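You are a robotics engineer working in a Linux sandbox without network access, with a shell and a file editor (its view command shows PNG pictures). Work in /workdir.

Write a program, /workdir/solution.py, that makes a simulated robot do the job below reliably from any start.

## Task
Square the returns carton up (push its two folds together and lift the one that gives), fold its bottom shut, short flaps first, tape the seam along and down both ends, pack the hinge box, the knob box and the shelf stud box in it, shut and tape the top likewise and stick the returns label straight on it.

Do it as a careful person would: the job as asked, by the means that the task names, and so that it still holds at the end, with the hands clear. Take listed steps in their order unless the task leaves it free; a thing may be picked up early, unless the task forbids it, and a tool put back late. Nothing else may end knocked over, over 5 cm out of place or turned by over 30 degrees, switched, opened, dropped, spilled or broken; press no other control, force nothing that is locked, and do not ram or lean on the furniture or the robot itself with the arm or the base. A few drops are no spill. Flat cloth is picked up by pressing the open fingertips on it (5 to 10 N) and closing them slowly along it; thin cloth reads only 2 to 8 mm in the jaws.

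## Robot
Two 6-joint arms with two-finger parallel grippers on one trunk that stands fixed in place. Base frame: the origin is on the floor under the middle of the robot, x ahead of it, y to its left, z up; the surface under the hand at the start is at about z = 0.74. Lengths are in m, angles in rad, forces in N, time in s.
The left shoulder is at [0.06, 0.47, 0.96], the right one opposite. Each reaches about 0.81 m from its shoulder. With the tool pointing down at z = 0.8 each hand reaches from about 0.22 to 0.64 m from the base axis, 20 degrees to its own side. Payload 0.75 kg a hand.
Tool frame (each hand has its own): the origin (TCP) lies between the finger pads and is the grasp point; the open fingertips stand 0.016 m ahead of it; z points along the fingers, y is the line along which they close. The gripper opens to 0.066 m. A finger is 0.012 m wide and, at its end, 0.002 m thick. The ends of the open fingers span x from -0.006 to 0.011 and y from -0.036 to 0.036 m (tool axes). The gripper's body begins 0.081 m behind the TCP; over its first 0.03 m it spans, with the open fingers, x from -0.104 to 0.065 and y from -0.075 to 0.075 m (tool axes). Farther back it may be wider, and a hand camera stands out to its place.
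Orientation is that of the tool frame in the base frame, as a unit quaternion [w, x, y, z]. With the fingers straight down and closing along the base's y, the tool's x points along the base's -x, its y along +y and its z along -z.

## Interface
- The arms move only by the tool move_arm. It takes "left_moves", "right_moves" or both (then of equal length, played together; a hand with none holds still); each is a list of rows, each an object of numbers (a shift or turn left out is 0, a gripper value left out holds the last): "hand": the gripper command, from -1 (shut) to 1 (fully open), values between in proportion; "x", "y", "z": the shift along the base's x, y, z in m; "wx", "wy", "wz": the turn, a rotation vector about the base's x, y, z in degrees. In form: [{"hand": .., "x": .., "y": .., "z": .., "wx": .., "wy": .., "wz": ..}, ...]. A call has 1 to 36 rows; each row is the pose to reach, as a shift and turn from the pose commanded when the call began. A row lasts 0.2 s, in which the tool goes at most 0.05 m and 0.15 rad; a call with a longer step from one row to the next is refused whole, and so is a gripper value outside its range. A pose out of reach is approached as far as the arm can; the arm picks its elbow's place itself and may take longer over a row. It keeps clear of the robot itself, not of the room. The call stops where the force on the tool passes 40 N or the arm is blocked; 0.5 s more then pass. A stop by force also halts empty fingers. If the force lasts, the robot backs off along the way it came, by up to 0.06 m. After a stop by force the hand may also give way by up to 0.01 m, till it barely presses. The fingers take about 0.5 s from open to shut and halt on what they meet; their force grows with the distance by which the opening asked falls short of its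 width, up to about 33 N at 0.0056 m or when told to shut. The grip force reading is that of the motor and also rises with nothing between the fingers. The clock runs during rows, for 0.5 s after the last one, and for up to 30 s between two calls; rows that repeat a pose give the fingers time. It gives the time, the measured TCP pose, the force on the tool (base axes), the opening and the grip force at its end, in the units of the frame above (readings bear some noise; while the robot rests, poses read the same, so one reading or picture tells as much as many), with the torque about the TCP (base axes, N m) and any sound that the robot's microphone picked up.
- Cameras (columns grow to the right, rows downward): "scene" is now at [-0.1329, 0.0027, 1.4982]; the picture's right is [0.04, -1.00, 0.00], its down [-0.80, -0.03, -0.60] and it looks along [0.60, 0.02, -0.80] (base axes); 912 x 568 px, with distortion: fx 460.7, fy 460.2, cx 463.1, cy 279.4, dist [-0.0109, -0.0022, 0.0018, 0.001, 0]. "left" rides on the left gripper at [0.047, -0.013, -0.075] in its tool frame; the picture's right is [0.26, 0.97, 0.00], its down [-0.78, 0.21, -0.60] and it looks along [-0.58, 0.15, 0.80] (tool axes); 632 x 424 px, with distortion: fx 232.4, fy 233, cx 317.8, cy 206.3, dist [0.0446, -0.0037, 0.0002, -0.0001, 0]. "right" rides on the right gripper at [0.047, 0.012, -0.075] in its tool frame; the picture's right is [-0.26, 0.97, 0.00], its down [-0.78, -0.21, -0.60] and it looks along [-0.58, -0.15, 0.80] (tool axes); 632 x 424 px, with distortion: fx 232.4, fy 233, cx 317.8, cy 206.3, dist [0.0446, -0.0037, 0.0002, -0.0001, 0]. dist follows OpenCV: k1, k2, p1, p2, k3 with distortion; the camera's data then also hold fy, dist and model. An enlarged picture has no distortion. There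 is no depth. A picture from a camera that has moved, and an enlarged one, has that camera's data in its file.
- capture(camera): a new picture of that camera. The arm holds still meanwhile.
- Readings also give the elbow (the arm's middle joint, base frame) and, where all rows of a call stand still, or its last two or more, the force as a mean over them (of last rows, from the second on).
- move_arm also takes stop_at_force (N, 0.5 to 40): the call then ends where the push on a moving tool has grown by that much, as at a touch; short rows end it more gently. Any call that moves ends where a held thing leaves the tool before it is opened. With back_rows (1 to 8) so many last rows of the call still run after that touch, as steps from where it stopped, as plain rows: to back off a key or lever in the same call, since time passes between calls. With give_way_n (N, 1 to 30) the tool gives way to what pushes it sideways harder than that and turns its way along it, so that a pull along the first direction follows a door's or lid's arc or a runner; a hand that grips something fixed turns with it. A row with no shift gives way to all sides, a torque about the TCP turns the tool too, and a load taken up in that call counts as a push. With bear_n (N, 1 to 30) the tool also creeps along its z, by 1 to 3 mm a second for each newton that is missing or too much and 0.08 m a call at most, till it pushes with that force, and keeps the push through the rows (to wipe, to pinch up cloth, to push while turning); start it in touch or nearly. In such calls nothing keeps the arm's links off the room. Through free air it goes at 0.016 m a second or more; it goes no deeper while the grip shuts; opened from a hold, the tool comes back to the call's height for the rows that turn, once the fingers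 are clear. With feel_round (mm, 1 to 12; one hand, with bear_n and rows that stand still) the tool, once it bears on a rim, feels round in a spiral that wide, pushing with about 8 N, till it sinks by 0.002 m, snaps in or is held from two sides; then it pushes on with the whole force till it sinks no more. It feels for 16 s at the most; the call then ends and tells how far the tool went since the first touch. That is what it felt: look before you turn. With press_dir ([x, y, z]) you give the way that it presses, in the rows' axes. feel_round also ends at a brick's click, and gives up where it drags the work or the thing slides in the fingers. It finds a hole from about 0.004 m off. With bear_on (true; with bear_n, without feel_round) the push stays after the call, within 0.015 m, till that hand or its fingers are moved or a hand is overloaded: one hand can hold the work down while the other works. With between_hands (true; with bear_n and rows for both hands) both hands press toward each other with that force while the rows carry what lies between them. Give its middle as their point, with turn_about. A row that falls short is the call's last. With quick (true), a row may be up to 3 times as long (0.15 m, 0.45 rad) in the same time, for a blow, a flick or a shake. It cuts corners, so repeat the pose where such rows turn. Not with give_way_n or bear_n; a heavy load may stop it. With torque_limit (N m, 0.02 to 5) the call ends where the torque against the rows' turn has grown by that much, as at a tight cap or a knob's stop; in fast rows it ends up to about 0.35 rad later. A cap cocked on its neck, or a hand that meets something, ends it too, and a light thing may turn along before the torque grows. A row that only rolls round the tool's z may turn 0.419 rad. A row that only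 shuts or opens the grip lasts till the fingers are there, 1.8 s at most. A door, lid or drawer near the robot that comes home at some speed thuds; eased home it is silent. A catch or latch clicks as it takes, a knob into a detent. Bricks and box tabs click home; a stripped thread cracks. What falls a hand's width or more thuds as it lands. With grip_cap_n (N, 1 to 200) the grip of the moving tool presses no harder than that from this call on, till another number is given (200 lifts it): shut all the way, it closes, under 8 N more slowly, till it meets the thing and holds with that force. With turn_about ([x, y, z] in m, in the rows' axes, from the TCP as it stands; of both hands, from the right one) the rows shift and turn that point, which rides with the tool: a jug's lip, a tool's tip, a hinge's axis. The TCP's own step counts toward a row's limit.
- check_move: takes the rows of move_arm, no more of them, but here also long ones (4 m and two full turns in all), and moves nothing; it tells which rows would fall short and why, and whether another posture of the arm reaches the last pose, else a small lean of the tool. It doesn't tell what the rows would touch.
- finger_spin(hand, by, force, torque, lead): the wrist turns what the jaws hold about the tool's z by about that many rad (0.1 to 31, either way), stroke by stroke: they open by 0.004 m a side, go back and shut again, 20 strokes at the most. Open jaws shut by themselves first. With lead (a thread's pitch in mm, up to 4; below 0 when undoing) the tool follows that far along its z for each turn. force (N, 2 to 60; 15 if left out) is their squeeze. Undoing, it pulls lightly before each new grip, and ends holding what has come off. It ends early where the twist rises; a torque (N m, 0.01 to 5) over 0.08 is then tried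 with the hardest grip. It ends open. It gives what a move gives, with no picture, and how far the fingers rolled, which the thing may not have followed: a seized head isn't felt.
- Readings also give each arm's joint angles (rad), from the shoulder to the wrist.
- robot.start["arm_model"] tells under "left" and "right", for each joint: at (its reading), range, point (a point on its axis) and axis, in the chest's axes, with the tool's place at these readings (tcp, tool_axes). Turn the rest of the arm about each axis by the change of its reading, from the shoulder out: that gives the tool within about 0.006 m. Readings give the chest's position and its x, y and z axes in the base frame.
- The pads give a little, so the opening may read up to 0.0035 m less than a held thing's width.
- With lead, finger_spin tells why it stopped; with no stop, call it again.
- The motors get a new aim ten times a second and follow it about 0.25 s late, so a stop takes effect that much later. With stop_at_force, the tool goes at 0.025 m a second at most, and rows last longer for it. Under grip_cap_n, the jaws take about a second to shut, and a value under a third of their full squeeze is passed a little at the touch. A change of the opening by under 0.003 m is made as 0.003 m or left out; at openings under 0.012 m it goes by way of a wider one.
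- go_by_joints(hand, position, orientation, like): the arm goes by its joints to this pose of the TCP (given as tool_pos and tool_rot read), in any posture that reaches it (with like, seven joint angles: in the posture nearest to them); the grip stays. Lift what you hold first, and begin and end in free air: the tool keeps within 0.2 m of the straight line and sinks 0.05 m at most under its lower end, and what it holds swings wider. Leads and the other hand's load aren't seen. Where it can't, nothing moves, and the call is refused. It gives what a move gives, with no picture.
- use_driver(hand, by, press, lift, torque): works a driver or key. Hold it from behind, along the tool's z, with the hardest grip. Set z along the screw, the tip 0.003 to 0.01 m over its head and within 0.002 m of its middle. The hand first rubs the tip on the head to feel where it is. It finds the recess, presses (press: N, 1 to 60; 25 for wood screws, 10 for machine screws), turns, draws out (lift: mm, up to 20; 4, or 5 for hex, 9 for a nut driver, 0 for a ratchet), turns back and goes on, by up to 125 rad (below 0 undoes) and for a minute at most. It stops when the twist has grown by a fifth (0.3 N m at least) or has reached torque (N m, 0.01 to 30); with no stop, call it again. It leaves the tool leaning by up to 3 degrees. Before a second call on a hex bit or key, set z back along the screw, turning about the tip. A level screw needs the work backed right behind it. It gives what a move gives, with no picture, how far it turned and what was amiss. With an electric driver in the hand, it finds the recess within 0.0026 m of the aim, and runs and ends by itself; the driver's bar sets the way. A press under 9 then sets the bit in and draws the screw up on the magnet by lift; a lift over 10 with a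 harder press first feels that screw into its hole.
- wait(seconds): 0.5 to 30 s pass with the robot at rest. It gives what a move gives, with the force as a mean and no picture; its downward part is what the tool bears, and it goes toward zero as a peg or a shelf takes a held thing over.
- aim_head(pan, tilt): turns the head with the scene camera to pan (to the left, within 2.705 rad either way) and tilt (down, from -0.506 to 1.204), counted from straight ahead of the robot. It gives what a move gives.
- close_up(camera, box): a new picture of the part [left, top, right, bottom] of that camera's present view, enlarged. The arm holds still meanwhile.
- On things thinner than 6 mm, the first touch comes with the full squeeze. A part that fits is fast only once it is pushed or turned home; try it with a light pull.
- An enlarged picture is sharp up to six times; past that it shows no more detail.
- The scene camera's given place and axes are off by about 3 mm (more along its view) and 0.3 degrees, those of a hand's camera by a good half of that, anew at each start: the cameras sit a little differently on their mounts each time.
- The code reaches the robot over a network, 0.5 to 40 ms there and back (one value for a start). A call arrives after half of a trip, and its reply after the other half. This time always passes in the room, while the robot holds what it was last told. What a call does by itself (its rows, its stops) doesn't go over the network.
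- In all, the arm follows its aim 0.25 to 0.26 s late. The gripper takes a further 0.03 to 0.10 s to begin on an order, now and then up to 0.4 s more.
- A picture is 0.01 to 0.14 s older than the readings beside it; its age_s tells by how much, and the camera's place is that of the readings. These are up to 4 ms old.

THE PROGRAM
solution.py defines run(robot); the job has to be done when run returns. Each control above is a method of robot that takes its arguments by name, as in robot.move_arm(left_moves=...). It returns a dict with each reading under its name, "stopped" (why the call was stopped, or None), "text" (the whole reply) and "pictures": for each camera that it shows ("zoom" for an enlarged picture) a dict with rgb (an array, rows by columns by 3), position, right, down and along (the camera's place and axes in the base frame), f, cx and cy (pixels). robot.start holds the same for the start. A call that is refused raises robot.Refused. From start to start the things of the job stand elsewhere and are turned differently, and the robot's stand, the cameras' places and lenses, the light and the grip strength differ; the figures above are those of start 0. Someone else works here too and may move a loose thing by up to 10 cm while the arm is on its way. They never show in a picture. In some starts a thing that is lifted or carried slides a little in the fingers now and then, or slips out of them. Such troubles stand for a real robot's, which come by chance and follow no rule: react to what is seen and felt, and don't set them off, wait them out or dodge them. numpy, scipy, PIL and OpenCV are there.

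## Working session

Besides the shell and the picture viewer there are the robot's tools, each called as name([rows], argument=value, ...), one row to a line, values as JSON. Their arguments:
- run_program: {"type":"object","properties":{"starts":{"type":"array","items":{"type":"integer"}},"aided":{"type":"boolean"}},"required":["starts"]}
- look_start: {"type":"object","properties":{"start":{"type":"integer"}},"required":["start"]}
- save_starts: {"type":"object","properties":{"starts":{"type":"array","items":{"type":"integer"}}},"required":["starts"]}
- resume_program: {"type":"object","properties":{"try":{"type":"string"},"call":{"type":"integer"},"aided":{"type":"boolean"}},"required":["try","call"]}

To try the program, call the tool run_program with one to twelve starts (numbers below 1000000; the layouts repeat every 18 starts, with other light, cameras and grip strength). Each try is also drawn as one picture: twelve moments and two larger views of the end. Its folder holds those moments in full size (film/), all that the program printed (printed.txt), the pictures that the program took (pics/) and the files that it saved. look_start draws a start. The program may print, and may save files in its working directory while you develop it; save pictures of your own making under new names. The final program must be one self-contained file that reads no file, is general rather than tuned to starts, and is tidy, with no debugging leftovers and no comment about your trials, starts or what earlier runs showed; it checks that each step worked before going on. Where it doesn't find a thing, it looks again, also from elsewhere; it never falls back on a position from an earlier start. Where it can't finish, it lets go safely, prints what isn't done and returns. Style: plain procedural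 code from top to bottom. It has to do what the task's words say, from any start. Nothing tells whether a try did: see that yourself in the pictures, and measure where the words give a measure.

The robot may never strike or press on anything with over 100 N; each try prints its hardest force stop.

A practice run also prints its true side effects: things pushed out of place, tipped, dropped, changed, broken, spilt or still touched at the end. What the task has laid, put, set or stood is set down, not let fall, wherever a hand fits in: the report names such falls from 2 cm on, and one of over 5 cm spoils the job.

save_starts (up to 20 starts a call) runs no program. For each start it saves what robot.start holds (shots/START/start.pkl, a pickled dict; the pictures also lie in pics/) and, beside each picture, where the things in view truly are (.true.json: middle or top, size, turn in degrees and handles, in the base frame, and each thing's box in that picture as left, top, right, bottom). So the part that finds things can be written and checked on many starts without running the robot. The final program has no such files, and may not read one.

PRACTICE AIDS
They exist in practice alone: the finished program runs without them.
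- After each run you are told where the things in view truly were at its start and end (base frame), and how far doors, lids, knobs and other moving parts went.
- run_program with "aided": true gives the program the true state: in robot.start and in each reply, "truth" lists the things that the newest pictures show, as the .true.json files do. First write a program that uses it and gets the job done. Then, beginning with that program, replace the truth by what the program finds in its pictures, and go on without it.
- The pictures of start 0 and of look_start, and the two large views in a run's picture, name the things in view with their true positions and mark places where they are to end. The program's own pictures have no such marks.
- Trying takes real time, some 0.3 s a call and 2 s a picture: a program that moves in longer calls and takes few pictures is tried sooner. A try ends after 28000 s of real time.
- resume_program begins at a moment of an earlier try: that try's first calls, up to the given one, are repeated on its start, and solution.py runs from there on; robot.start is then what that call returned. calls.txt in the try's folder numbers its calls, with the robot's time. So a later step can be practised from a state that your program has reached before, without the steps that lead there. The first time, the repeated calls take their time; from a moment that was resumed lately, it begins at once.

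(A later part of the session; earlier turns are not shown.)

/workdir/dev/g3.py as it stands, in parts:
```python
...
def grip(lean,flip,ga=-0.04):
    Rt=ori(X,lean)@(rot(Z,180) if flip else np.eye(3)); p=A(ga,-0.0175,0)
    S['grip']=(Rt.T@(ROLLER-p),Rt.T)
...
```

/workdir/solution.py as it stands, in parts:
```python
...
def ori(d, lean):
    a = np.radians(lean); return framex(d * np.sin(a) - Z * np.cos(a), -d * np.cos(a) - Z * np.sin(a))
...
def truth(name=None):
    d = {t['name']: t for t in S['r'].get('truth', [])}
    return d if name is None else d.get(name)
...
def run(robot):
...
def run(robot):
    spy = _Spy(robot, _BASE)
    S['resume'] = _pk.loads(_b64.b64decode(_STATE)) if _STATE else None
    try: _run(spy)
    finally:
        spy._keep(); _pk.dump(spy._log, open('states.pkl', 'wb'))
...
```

View /workdir/m.png

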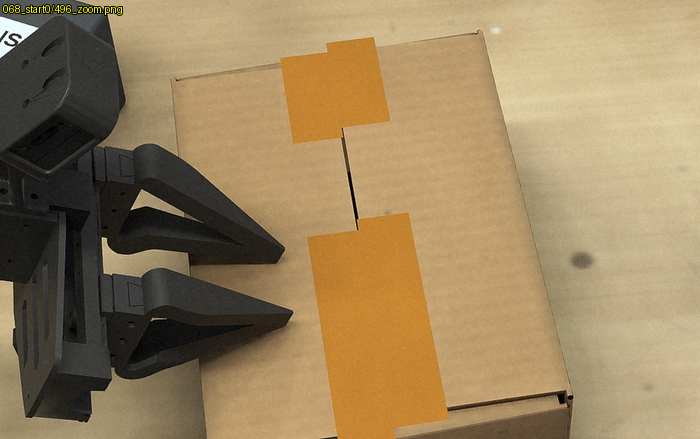

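```bash
cd /workdir
grep -l "grasp_rot" runs/0*/solution.py | tail -2; for r in $(grep -l "grasp_rot" runs/0*/solution.py | tail -1) runs/018_start0/solution.py runs/022_start0/solution.py; do d=$(dirname $r); echo "## $d"; tail -32 $d/printed.txt | cut -c1-170; done; python3 - <<'E'
import json,glob
for k in range(18):
    d=json.load(open(f'/workdir/shots/{k}/pics/000_scene.true.json')); d=d if isinstance(d,list) else d['things']
    print(k,[(t['name'][:5],t.get('foot_top_z'),t['size']) for t in d if t['name'] in('leaflet',) ],{t['foot_top_z'][0] for t in d if 'box' in t['name']},[t['name'] for t in d if not any(w in t['name'] for w in('carton','box','label','gun','leaflet'))])
E
```

```text
runs/012_start0/solution.py
## runs/012_start0
down l [0.341 0.203 0.767] e[1 1 6] F[0.8, -0.2, 1.0] o0.0660 r [ 0.349 -0.448  0.953] e[-1  2  3] F[2.6, 0.7, 0.1] o0.0660 
grip l [0.34  0.202 0.765] e[0 1 5] F[0.1, 0.8, 3.6] o0.0512 r [ 0.349 -0.448  0.953] e[-1  2  3] F[3.1, 1.1, -0.1] o0.0660 
[0.339, 0.215, 0.847] -57.0 2
up l [0.337 0.207 0.853] e[-3  6 -7] F[0.6, 0.9, -4.0] o0.0512 r [ 0.349 -0.448  0.953] e[-1  2  3] F[2.1, 0.8, -0.9] o0.0660 
[0.301, 0.423, 0.759] 0.0
down l [0.328 0.054 0.769] e[-2 -1  5] F[0.7, -0.9, 1.4] o0.0660 r [ 0.349 -0.448  0.953] e[-1  2  3] F[2.8, 0.3, 0.0] o0.0660 
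grip l [0.328 0.055 0.767] e[-2  0  3] F[-0.5, 0.6, 0.8] o0.0442 r [ 0.349 -0.448  0.953] e[-1  2  3] F[2.9, 0.8, 0.1] o0.0660 
[0.321, 0.067, 0.839] 24.0 2
up l [0.325 0.062 0.847] e[ -5   7 -17] F[-0.7, -0.1, -3.7] o0.0440 r [ 0.349 -0.448  0.953] e[-1  2  3] F[3.0, 0.1, -1.1] o0.0660 
[0.292, 0.335, 0.759] 0.0
 l [0.375 0.006 0.771] e[-3  5 -2] F[-2.2, 3.2, 1.0] o0.0660 r [ 0.375 -0.419  0.774] e[0 1 9] F[0.8, 0.3, 2.0] o0.0660 
touch l [0.376 0.005 0.758] e[-2  4  1] F[-2.7, 5.1, 5.2] o0.0660 r [ 0.374 -0.419  0.758] e[-1  1 13] F[-7.3, -3.6, 19.5] o0.0646 
 l [0.376 0.005 0.758] e[-2  4 -2] F[-2.2, 3.2, 3.7] o0.0658 r [ 0.374 -0.419  0.759] e[-2  1  9] F[-3.5, -1.1, 10.5] o0.0654 
 l [ 0.379 -0.011  0.76 ] e[ 1  8 -1] F[-4.5, 9.3, 5.8] o0.0656 r [ 0.38  -0.405  0.759] e[  5 -15   9] F[0.1, -8.9, 5.5] o0.0660 
 t=45.2 C [0.375, -0.13, 0.742] yaw -91.0 tilt 0 | th=2.0 
 l [ 0.383 -0.008  0.76 ] e[ 4 11 -1] F[-4.9, 12.4, 7.7] o0.0656 r [ 0.379 -0.398  0.802] e[  4 -20   2] F[1.7, -11.5, -1.5] o0.0660 
 t=47.0 C [0.377, -0.127, 0.753] yaw -92.0 tilt 6 | th=2.0 
 l [ 0.386 -0.007  0.76 ] e[ 8 15  0] F[-5.2, 15.5, 8.4] o0.0658 r [ 0.38  -0.396  0.804] e[  4 -23   1] F[1.1, -14.7, -0.9] o0.0660 
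 t=47.7 C [0.381, -0.125, 0.754] yaw -92.0 tilt 6 | th=2.1 
 l [ 0.387 -0.007  0.76 ] e[ 9 18  0] F[-7.7, 20.1, 13.9] o0.0658 r [ 0.38  -0.395  0.806] e[  4 -27   1] F[1.6, -16.6, 0.6] o0.0660 
 t=48.4 C [0.382, -0.125, 0.755] yaw -92.0 tilt 7 | th=2.1 
 l [ 0.39  -0.008  0.761] e[11 20  0] F[-9.1, 24.7, 16.0] o0.0660 r [ 0.38  -0.395  0.809] e[  5 -32   1] F[0.7, -20.6, -0.2] o0.0660 
 t=49.2 C [0.384, -0.125, 0.756] yaw -92.0 tilt 7 | th=2.1 
 l [ 0.392 -0.009  0.761] e[14 22  1] F[-10.0, 26.4, 18.3] o0.0660 r [ 0.381 -0.395  0.811] e[  5 -37   0] F[-0.2, -24.2, 1.4] o0.0660 
 t=49.9 C [0.386, -0.126, 0.756] yaw -92.0 tilt 8 | th=2.1 
 l [ 0.393 -0.009  0.761] e[14 25  1] F[-11.4, 31.6, 20.1] o0.0660 r [ 0.381 -0.395  0.813] e[  5 -42  -2] F[-0.8, -26.9, 1.8] o0.0660 
 t=50.6 C [0.387, -0.126, 0.757] yaw -92.0 tilt 8 | th=2.1 
 l [ 0.398 -0.01   0.761] e[20 27  1] F[-10.0, 29.9, 20.5] o0.0660 r [ 0.382 -0.387  0.818] e[  6 -39   1] F[-2.3, -24.6, 6.7] o0.0658 
 t=51.4 C [0.392, -0.128, 0.742] yaw -91.0 tilt 0 | th=24.6 
## runs/018_start0

pre #70 O[ 0.38  -0.203  0.818] u-90 t[ 1. -0. -0.] th80.8  FL [-2  3  2] FR [-1  0  0] 
squeeze #72 O[ 0.374 -0.146  0.818] u-89 t[ 1.    0.01 -0.  ] th81.4  FL [-5  2  1] FR [-4 -1  1] 
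 l [0.403 0.01  0.858] e[27 98 36] F[-4.7, 2.1, 0.7] o0.0660 r [ 0.37  -0.244  0.935] e[ -6  74 113] F[-3.8, -0.6, 0.9] o0.0660 
lift #74 O[ 0.374 -0.147  0.818] u-89 t[ 1.    0.01 -0.  ] th80.8  FL [ 0  0 -1] FR [ 0  0 -2] 
 l [0.406 0.008 0.942] e[30 96 21] F[-0.2, 0.3, -1.4] o0.0660 r [ 0.373 -0.242  1.028] e[ -3  76 106] F[-0.5, 0.3, -2.4] o0.0660 
LIMIT right [ 0.477 -0.215  0.925] [ 0.3   1.14  0.    0.45  0.88  2.23 -1.42] 0.601
LIMIT right [ 0.482 -0.207  0.925] [ 0.32  1.24  0.    0.27  0.94  2.34 -1.27] 0.619
LIMIT right [ 0.486 -0.199  0.924] [ 0.35  1.26  0.    0.27  0.94  2.39 -1.23] 0.637
LIMIT right [ 0.491 -0.191  0.924] [ 0.37  1.27  0.    0.27  0.94  2.44 -1.17] 0.654
TEXT t: 87.7

turned #75 O[ 0.374 -0.147  0.818] u-89 t[ 1.    0.01 -0.  ] th80.8  FL [ 4 -2 -1] FR [-6 -2 -1] 
 l [0.368 0.042 0.956] e[53 84 32] F[3.6, -2.5, -1.2] o0.0660 r [ 0.441 -0.182  1.036] e[-50   9 111] F[-6.0, -2.3, -0.9] o0.0660 
LIMIT right [ 0.491 -0.191  0.914] [ 0.37  1.28  0.    0.27  0.93  2.43 -1.19] 0.654
LIMIT right [ 0.491 -0.191  0.904] [ 0.37  1.3   0.    0.27  0.91  2.42 -1.21] 0.653
LIMIT right [ 0.491 -0.191  0.894] [ 0.37  1.31  0.    0.27  0.9   2.41 -1.23] 0.653
LIMIT right [ 0.491 -0.191  0.884] [ 0.37  1.33  0.    0.27  0.89  2.4  -1.25] 0.653
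LIMIT right [ 0.491 -0.191  0.874] [ 0.37  1.34  0.    0.27  0.87  2.39 -1.26] 0.653
LIMIT right [ 0.491 -0.191  0.864] [ 0.37  1.36  0.    0.27  0.86  2.38 -1.28] 0.653
down #77 O[ 0.374 -0.147  0.818] u-89 t[ 1.    0.01 -0.  ] th80.8  FL [0 0 2] FR [0 0 1] 
 l [0.367 0.042 0.906] e[52 85 42] F[0.3, 0.2, 1.9] o0.0660 r [ 0.442 -0.182  0.979] e[-49   9 114] F[-0.5, -0.2, 0.7] o0.0660 
LIMIT right [ 0.498 -0.196  0.864] [ 0.36  1.36  0.    0.27  0.85  2.39 -1.29] 0.657
LIMIT right [ 0.504 -0.202  0.864] [ 0.35  1.36  0.    0.27  0.84  2.4  -1.3 ] 0.662
LIMIT right [ 0.511 -0.208  0.864] [ 0.33  1.36  0.    0.27  0.83  2.41 -1.32] 0.666
LIMIT right [ 0.518 -0.214  0.864] [ 0.32  1.36  0.    0.27  0.82  2.42 -1.33] 0.671
LIMIT right [ 0.525 -0.22   0.864] [ 0.31  1.36  0.    0.27  0.82  2.43 -1.34] 0.676
LIMIT right [ 0.532 -0.225  0.864] [ 0.3   1.36  0.    0.27  0.81  2.43 -1.35] 0.68
TEXT t: 90.6

free #78 O[ 0.374 -0.147  0.818] u-89 t[ 1.    0.01 -0.  ] th80.8  FL [ 3 -2 -2] FR [-6 -1  1] 
 l [0.344 0.058 0.897] e[71 66 33] F[2.9, -1.6, -1.8] o0.0660 r [ 0.451 -0.189  0.974] e[-81  36 109] F[-6.0, -1.0, 0.8] o0.0660 
## runs/022_start0
in #72 O[ 0.38  -0.203  0.818] u-90 t[ 1. -0. -0.] th80.8  FL [ 0  0 -2] FR [-1 -1  1] 
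 t=85.1 l [0.3002 0.2012 0.9947] err [ 0.2  1.2 -5.3] 2.7deg F [0.4, 0.3, -2.0] op 0.066 0.0 q [0.853, 0.049, 0.0, 1.731, -0.021, 1.396, 0.834]
 t=85.1 r [ 0.2738 -0.2161  0.8984] err [-1.1 -1.9  7.7] 0.6deg F [-1.0, -0.6, 0.8] op 0.066 0.1 q [1.443, 0.176, 0.0, 2.463, -1.457, 1.134, 1.011]
pinch #73 O[ 0.383 -0.204  0.828] u-90 t[ 1.   -0.   -0.08] th80.8  FL [ 0  0 -2] FR [ 0  0 -3] 
lift #75 O[ 0.337 -0.178  0.846] u-94 t[ 0.95 -0.06 -0.3 ] th80.4 bb=-24  FL [ 0  0 -2] FR [1 0 0] 
lift #76 O[ 0.311 -0.16   0.878] u-91 t[ 0.99 -0.01 -0.16] th83.9 bb=-60  FL [ 0  0 -2] FR [ 1 -3 -2] 
arc #78 O[ 0.299 -0.14   0.877] u-91 t[ 0.72 -0.01 -0.69] th84.1 bb=-37  FL [-1  0 -2] FR [-2 -3  2] 
 l [0.3   0.201 0.995] e[ 0  1 -5] F[-0.8, 0.2, -1.9] o0.0660 r [ 0.302 -0.142  1.031] e[-1 -2  4] F[-2.1, -3.2, 1.6] o0.0028 
arc #79 O[ 0.333 -0.14   0.882] u-91 t[ 0.53 -0.01 -0.85] th85.1 bb=-25  FL [ 0  1 -2] FR [-1 -3  5] 
 l [0.3   0.201 0.995] e[ 0  1 -5] F[0.0, 0.7, -2.4] o0.0660 r [ 0.362 -0.14   1.029] e[ 0 -1  8] F[-1.2, -3.4, 5.0] o0.0028 
arc #80 O[ 0.368 -0.141  0.877] u-90 t[ 0.28 -0.   -0.96] th84.1 bb=-12  FL [ 0  1 -2] FR [ 0 -3  7] 
 l [0.3   0.201 0.995] e[ 0  1 -5] F[0.0, 1.0, -2.0] o0.0660 r [ 0.421 -0.144  1.012] e[ 4 -4 10] F[0.0, -2.9, 7.2] o0.0028 
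arc #81 O[ 0.38  -0.134  0.87 ] u-90 t[-0.05 -0.   -1.  ] th83.5 bb=-2 bt=3  FL [ 0  0 -2] FR [-4 -4  8] 
 l [0.3   0.201 0.995] e[ 0  1 -5] F[-0.1, 0.5, -2.0] o0.0660 r [ 0.463 -0.14   0.981] e[-3  0 11] F[-3.7, -3.7, 8.0] o0.0032 
open #82 O[ 0.368 -0.136  0.866] u-91 t[-0. -0. -1.] th83.4 bb=-14  FL [ 1  0 -2] FR [2 2 1] 
 #84 O[ 0.368 -0.136  0.866] u-91 t[-0. -0. -1.] th83.4 bb=-14  FL [ 0  0 -2] FR [-5 -4 -2] 
0 [] {0.74} []
1 [('leafl', [0.74, 1.005], [0.42, 0.193, 0.265])] {0.74} []
2 [] {0.74} []
3 [('leafl', [0.74, 1.005], [0.42, 0.193, 0.265])] {0.74} []
4 [] {0.74} []
5 [] {0.74} []
6 [] {0.74} []
7 [] {0.74} []
8 [('leafl', [0.74, 1.005], [0.42, 0.193, 0.265])] {0.74} []
9 [('leafl', [0.74, 1.005], [0.42, 0.193, 0.265])] {0.74} []
10 [('leafl', [0.74, 1.005], [0.42, 0.193, 0.265])] {0.74} []
11 [] {0.74} []
12 [] {0.74} []
13 [] {0.74} []
14 [('leafl', [0.74, 1.005], [0.42, 0.193, 0.265])] {0.74} []
15 [] {0.74} []
16 [] {0.74} []
17 [] {0.74} []
```

```bash
cd /workdir && ls && cat dev/lib0.py
```

```text
__pycache__
b.sh
dev
m.png
m2.png
p.sh
pics
runs
shots
solution.py
start0
t1.py
tools
import json, time
import numpy as np, cv2
from scipy.spatial.transform import Rotation as Rot, Slerp
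np.set_printoptions(precision=4, suppress=True, linewidth=160)
S = {}
def A(*v): return np.array(v, float)
def unit(v): return np.asarray(v, float) / np.linalg.norm(v)
def rot(axis, deg): return Rot.from_rotvec(unit(axis) * np.radians(deg)).as_matrix()
X, Y, Z = np.eye(3)
DOWN = np.diag([-1., 1, -1])
def frame(z, y):
    z = unit(z); y = unit(np.asarray(y, float) - z * np.dot(y, z))
    return np.column_stack([np.cross(y, z), y, z])
def framex(z, x):
    z = unit(z); x = unit(np.asarray(x, float) - z * np.dot(x, z))
    return np.column_stack([x, np.cross(z, x), z])
def pose(h):
    r = S['r']; q = r[h + '_tool_rot']
    return np.array(r[h + '_tool_pos'], float), Rot.from_quat([q[1], q[2], q[3], q[0]]).as_matrix()
def init(robot):
    S['robot'] = robot; S['r'] = robot.start
    S['cmd'] = {h: pose(h) for h in ('left', 'right')}
    if S.get('resume'): S.update(S.pop('resume'))
def callno(): return S['robot']._n
def ori(d, lean):
    a = np.radians(lean); return framex(d * np.sin(a) - Z * np.cos(a), -d * np.cos(a) - Z * np.sin(a))
def angle(Ra, Rb): return np.linalg.norm(Rot.from_matrix(Ra @ Rb.T).as_rotvec())
def path(h, pts):
    return pts
def move(left=None, right=None, v=0.2, w=0.7, **kw):
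    """pts: list of (p, R, hand) absolute; both lists equally long"""
    plan = {h: p for h, p in (('left', left), ('right', right)) if p is not None}
    plan = {h: (p if isinstance(p, list) else [p]) for h, p in plan.items()}
    rows = {h: [] for h in plan}
    cur = {h: S['cmd'][h] for h in plan}
    for i in range(max(len(p) for p in plan.values())):
        n = 1; tg = {}
        for h, pts in plan.items():
            t = tuple(pts[min(i, len(pts) - 1)]) + (None, None)
            p = cur[h][0] if t[0] is None else np.asarray(t[0], float); R = cur[h][1] if t[1] is None else t[1]
            tg[h] = (p, R, t[2])
            n = max(n, int(np.ceil(np.linalg.norm(p - cur[h][0]) / (0.2 * v) - 1e-6)), int(np.ceil(angle(R, cur[h][1]) / (0.2 * w) - 1e-6)))
        for h in plan:
            p, R, g = tg[h]; rv = Rot.from_matrix(R @ cur[h][1].T).as_rotvec()
            for k in range(1, n + 1):
                rows[h].append((cur[h][0] + (p - cur[h][0]) * k / n, Rot.from_rotvec(rv * k / n).as_matrix() @ cur[h][1], g))
            cur[h] = (p, R)
    N = len(next(iter(rows.values())))
    for h in plan:
        m, i, q = margin(h, rows[h], np.array(S['r'][h + '_joint angles']))
        if m < 0: raise RuntimeError('LIMIT %s row %d/%d p %s q %s m %.3f' % (h, i, N, np.round(rows[h][i][0], 3), np.round(q, 2), m))
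    for a in range(0, N, 36):
        args = {}
        for h in plan:
            p0, R0 = S['cmd'][h]; out = []
            for p, R, g in rows[h][a:a + 36]:
                d = p - p0; rv = np.degrees(Rot.from_matrix(R @ R0.T).as_rotvec())
                row = dict(x=d[0], y=d[1], z=d[2], wx=rv[0], wy=rv[1], wz=rv[2])
                if g is not None: row['hand'] = g
                out.append({k: float(x) for k, x in row.items()})
            args[h + '_moves'] = out
        r = S['r'] = S['robot'].move_arm(**args, **kw)
        for h in plan:
            S['cmd'][h] = rows[h][a:a + 36][-1][:2]
        if 'short' in r['text'] or 'reach' in r['text']: raise RuntimeError([l for l in r['text'].split('\n') if 'short' in l or 'reach' in l])
        if r['stopped']:
            print('STOPPED', r['stopped'])
            sync()
            break
    return r
def show(tag=''):
    r = S['r']
    for h in ('left', 'right'):
        p, R = pose(h)
        print(tag, 't=%.1f' % r['t'], h[0], p, 'err', np.round((p - S['cmd'][h][0]) * 1000, 1), '%.1fdeg' % np.degrees(angle(R, S['cmd'][h][1])), 'F', r[h + '_contact_force'], 'op', r[h + '_opening'], r[h + '_grip_force'], 'q', r[h + '_joint angles'])
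def truth(name=None):
    d = {t['name']: t for t in S['r'].get('truth', [])}
    return d if name is None else d.get(name)
def snap(cam='scene'):
    r = S['robot'].capture(camera=cam); S['cap'] = r; S['pic_' + cam] = r['pictures'][cam]
    return r['pictures'][cam]
def project(pic, P):
    d = np.asarray(P, float) - pic['position']
    z = d @ pic['along']
    return np.stack([pic['cx'] + pic['f'] * (d @ pic['right']) / z, pic['cy'] + pic['f'] * (d @ pic['down']) / z], -1)
def zoom(P, size, cam='scene', pic=None):
    pic = pic or S.get('pic_' + cam) or S['robot'].start['pictures'].get(cam) or snap(cam)
    pic = {k: (np.array(v) if k in ('position', 'right', 'down', 'along') else v) for k, v in pic.items()}
    u, v = project(pic, P); s = pic['f'] * size / ((np.asarray(P) - pic['position']) @ pic['along']) / 2
    H, W = pic['rgb'].shape[:2]
    box = [max(0, u - 1.6 * s), max(0, v - s), min(W, u + 1.6 * s), min(H, v + s)]
    r = S['robot'].close_up(camera=cam, box=[int(b) for b in box]); S['cap'] = r
    return r['pictures']['zoom']
CAMP = {'left': A(0.047, -0.013, -0.075), 'right': A(0.047, 0.012, -0.075)}
def ct(tag=''):
    d = truth(); c = d.get('returns carton')
    s = '%s #%d ' % (tag, callno())
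    if c: s += 'C %s yaw %s tilt %s | ' % (c['centre'], c['yaw'], c['tilt'])
    for n, t in sorted(d.items()):
        if 'flap' in n and abs(t['now']) > 1.5: s += '%s=%.0f ' % (''.join(w[0] for w in n.split()[2:4]), t['now'])
    s += 'th=%s ' % th()
    g = d.get('blue tape gun') if S.get('showgun') else None
    if g: s += '| G %s %s %s' % (g['centre'], g['yaw'], g['tilt'])
    print(s)
def brief(tag=''):
    r = S['r']; s = tag
    for h in ('left', 'right'):
        p, R = pose(h)
        s += ' %s %s e%s F%s o%.4f' % (h[0], np.round(p, 3), np.round((p - S['cmd'][h][0]) * 1000).astype(int), r[h + '_contact_force'], r[h + '_opening'])
    print(s, r.get('sound', ''))
def tip(P, R, g=None, off=A(0, 0, 0.016)):
    return (np.asarray(P, float) - R @ off, R, g)
def wait(s):
    S['r'] = S['robot'].wait(seconds=s)
def touch(hands, d=-Z, step=0.004, most=0.06, lag=0.005):
    """step along d until the hand stops following; returns measured TCP at touch"""
    live = list(hands); acc = {h: 0 for h in hands}
    for i in range(int(most / step)):
        p0 = {h: pose(h)[0] for h in live}
        move(**{h: (S['cmd'][h][0] + d * step, None) for h in live})
        for h in list(live):
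            went = (pose(h)[0] - p0[h]) @ d
            acc[h] = acc[h] + step - went if went < 0.5 * step else 0
            if acc[h] > lag: live.remove(h)
        if not live: break
    return not live
def sync(*hands):
    for h in hands or ('left', 'right'): S['cmd'][h] = pose(h)
def th():
    d = truth()
    for n, f in (('left wall', lambda a: a), ('right wall', lambda a: a), ('back wall', lambda a: 180 - a)):
        if 'returns carton ' + n in d: return f(d['returns carton ' + n]['now'])
def look_truth():
    snap(); S['r']['truth'] = S['cap']['truth']

def reach(left=None, right=None, tol=0.0015, n=3, **kw):
    plan = {h: p for h, p in (('left', left), ('right', right)) if p is not None}
    move(left, right, **kw)
    goal = {h: (p[-1] if isinstance(p, list) else p) for h, p in plan.items()}
    for i in range(n):
        fix = {}
        for h, g in goal.items():
            p, R = pose(h); c, Rc = S['cmd'][h]
            Rg = Rc if g[1] is None else g[1]
            if np.linalg.norm(g[0] - p) > tol or angle(Rg, R) > 0.02:
                fix[h] = (c + np.clip(g[0] - p, -0.02, 0.02), Rg @ R.T @ Rc if g[1] is not None else None)
        if not fix: break
        move(**fix)
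def rel(h, d): return (S['cmd'][h][0] + np.asarray(d, float), None)
SIDE = {'left': -1, 'right': 1}
def shoulder(h): return A(0.06, -0.47 * SIDE[h], 0.96)
def _rz(a): return np.array([[np.cos(a), -np.sin(a), 0], [np.sin(a), np.cos(a), 0], [0, 0, 1]])
def _ry(a): return np.array([[np.cos(a), 0, np.sin(a)], [0, 1, 0], [-np.sin(a), 0, np.cos(a)]])
def ik(h, p, R, near=None):
    """joint angles and wrist distance"""
    s = SIDE[h]; w = np.asarray(p) - 0.2 * R[:, 2] - shoulder(h); d = np.linalg.norm(w); dd = min(d, 0.6055)
    az = np.arctan2(w[1], w[0]); down = np.arctan2(np.hypot(w[0], w[1]), w[2])
    up = down - np.arccos((0.3059 ** 2 + dd * dd - 0.09) / (2 * 0.3059 * dd))
    fore = down + np.arccos((0.09 + dd * dd - 0.3059 ** 2) / (2 * 0.3 * dd))
    M = (_rz(az) @ _ry(fore)).T @ R
    b = np.arccos(np.clip(M[2, 2], -1, 1)); a = np.arctan2(M[1, 2], M[0, 2]); c = np.arctan2(M[2, 1], -M[2, 0])
    wrap = lambda x: (x + np.pi) % (2 * np.pi) - np.pi
    sols = [A(s * az, up - 0.1974, 0, fore - up + 0.1974, s * a, b, s * c), A(s * az, up - 0.1974, 0, fore - up + 0.1974, s * wrap(a + np.pi), -b, s * wrap(c + np.pi))]
    if near is not None:
        for q in sols: q[[4, 6]] = near[[4, 6]] + wrap(q[[4, 6]] - near[[4, 6]])
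    q = sols[0] if near is None else min(sols, key=lambda q: np.abs(q - near).sum())
    return q, d
QLO = A(-3.05, -1.815, -1, 0.035, -3.054, -1.83, -3.054); QHI = A(3.05, 1.222, 1, 3.107, 3.054, 2.2, 3.054)
def margin(h, poses, q):
    worst = (9, 0, q)
    for i, t in enumerate(poses):
        q, d = ik(h, t[0], t[1], q)
        m = min(np.min(q - QLO), np.min(QHI - q), (0.604 - d) * 10)
        if m < worst[0]: worst = (m, i, q)
    return worst
```

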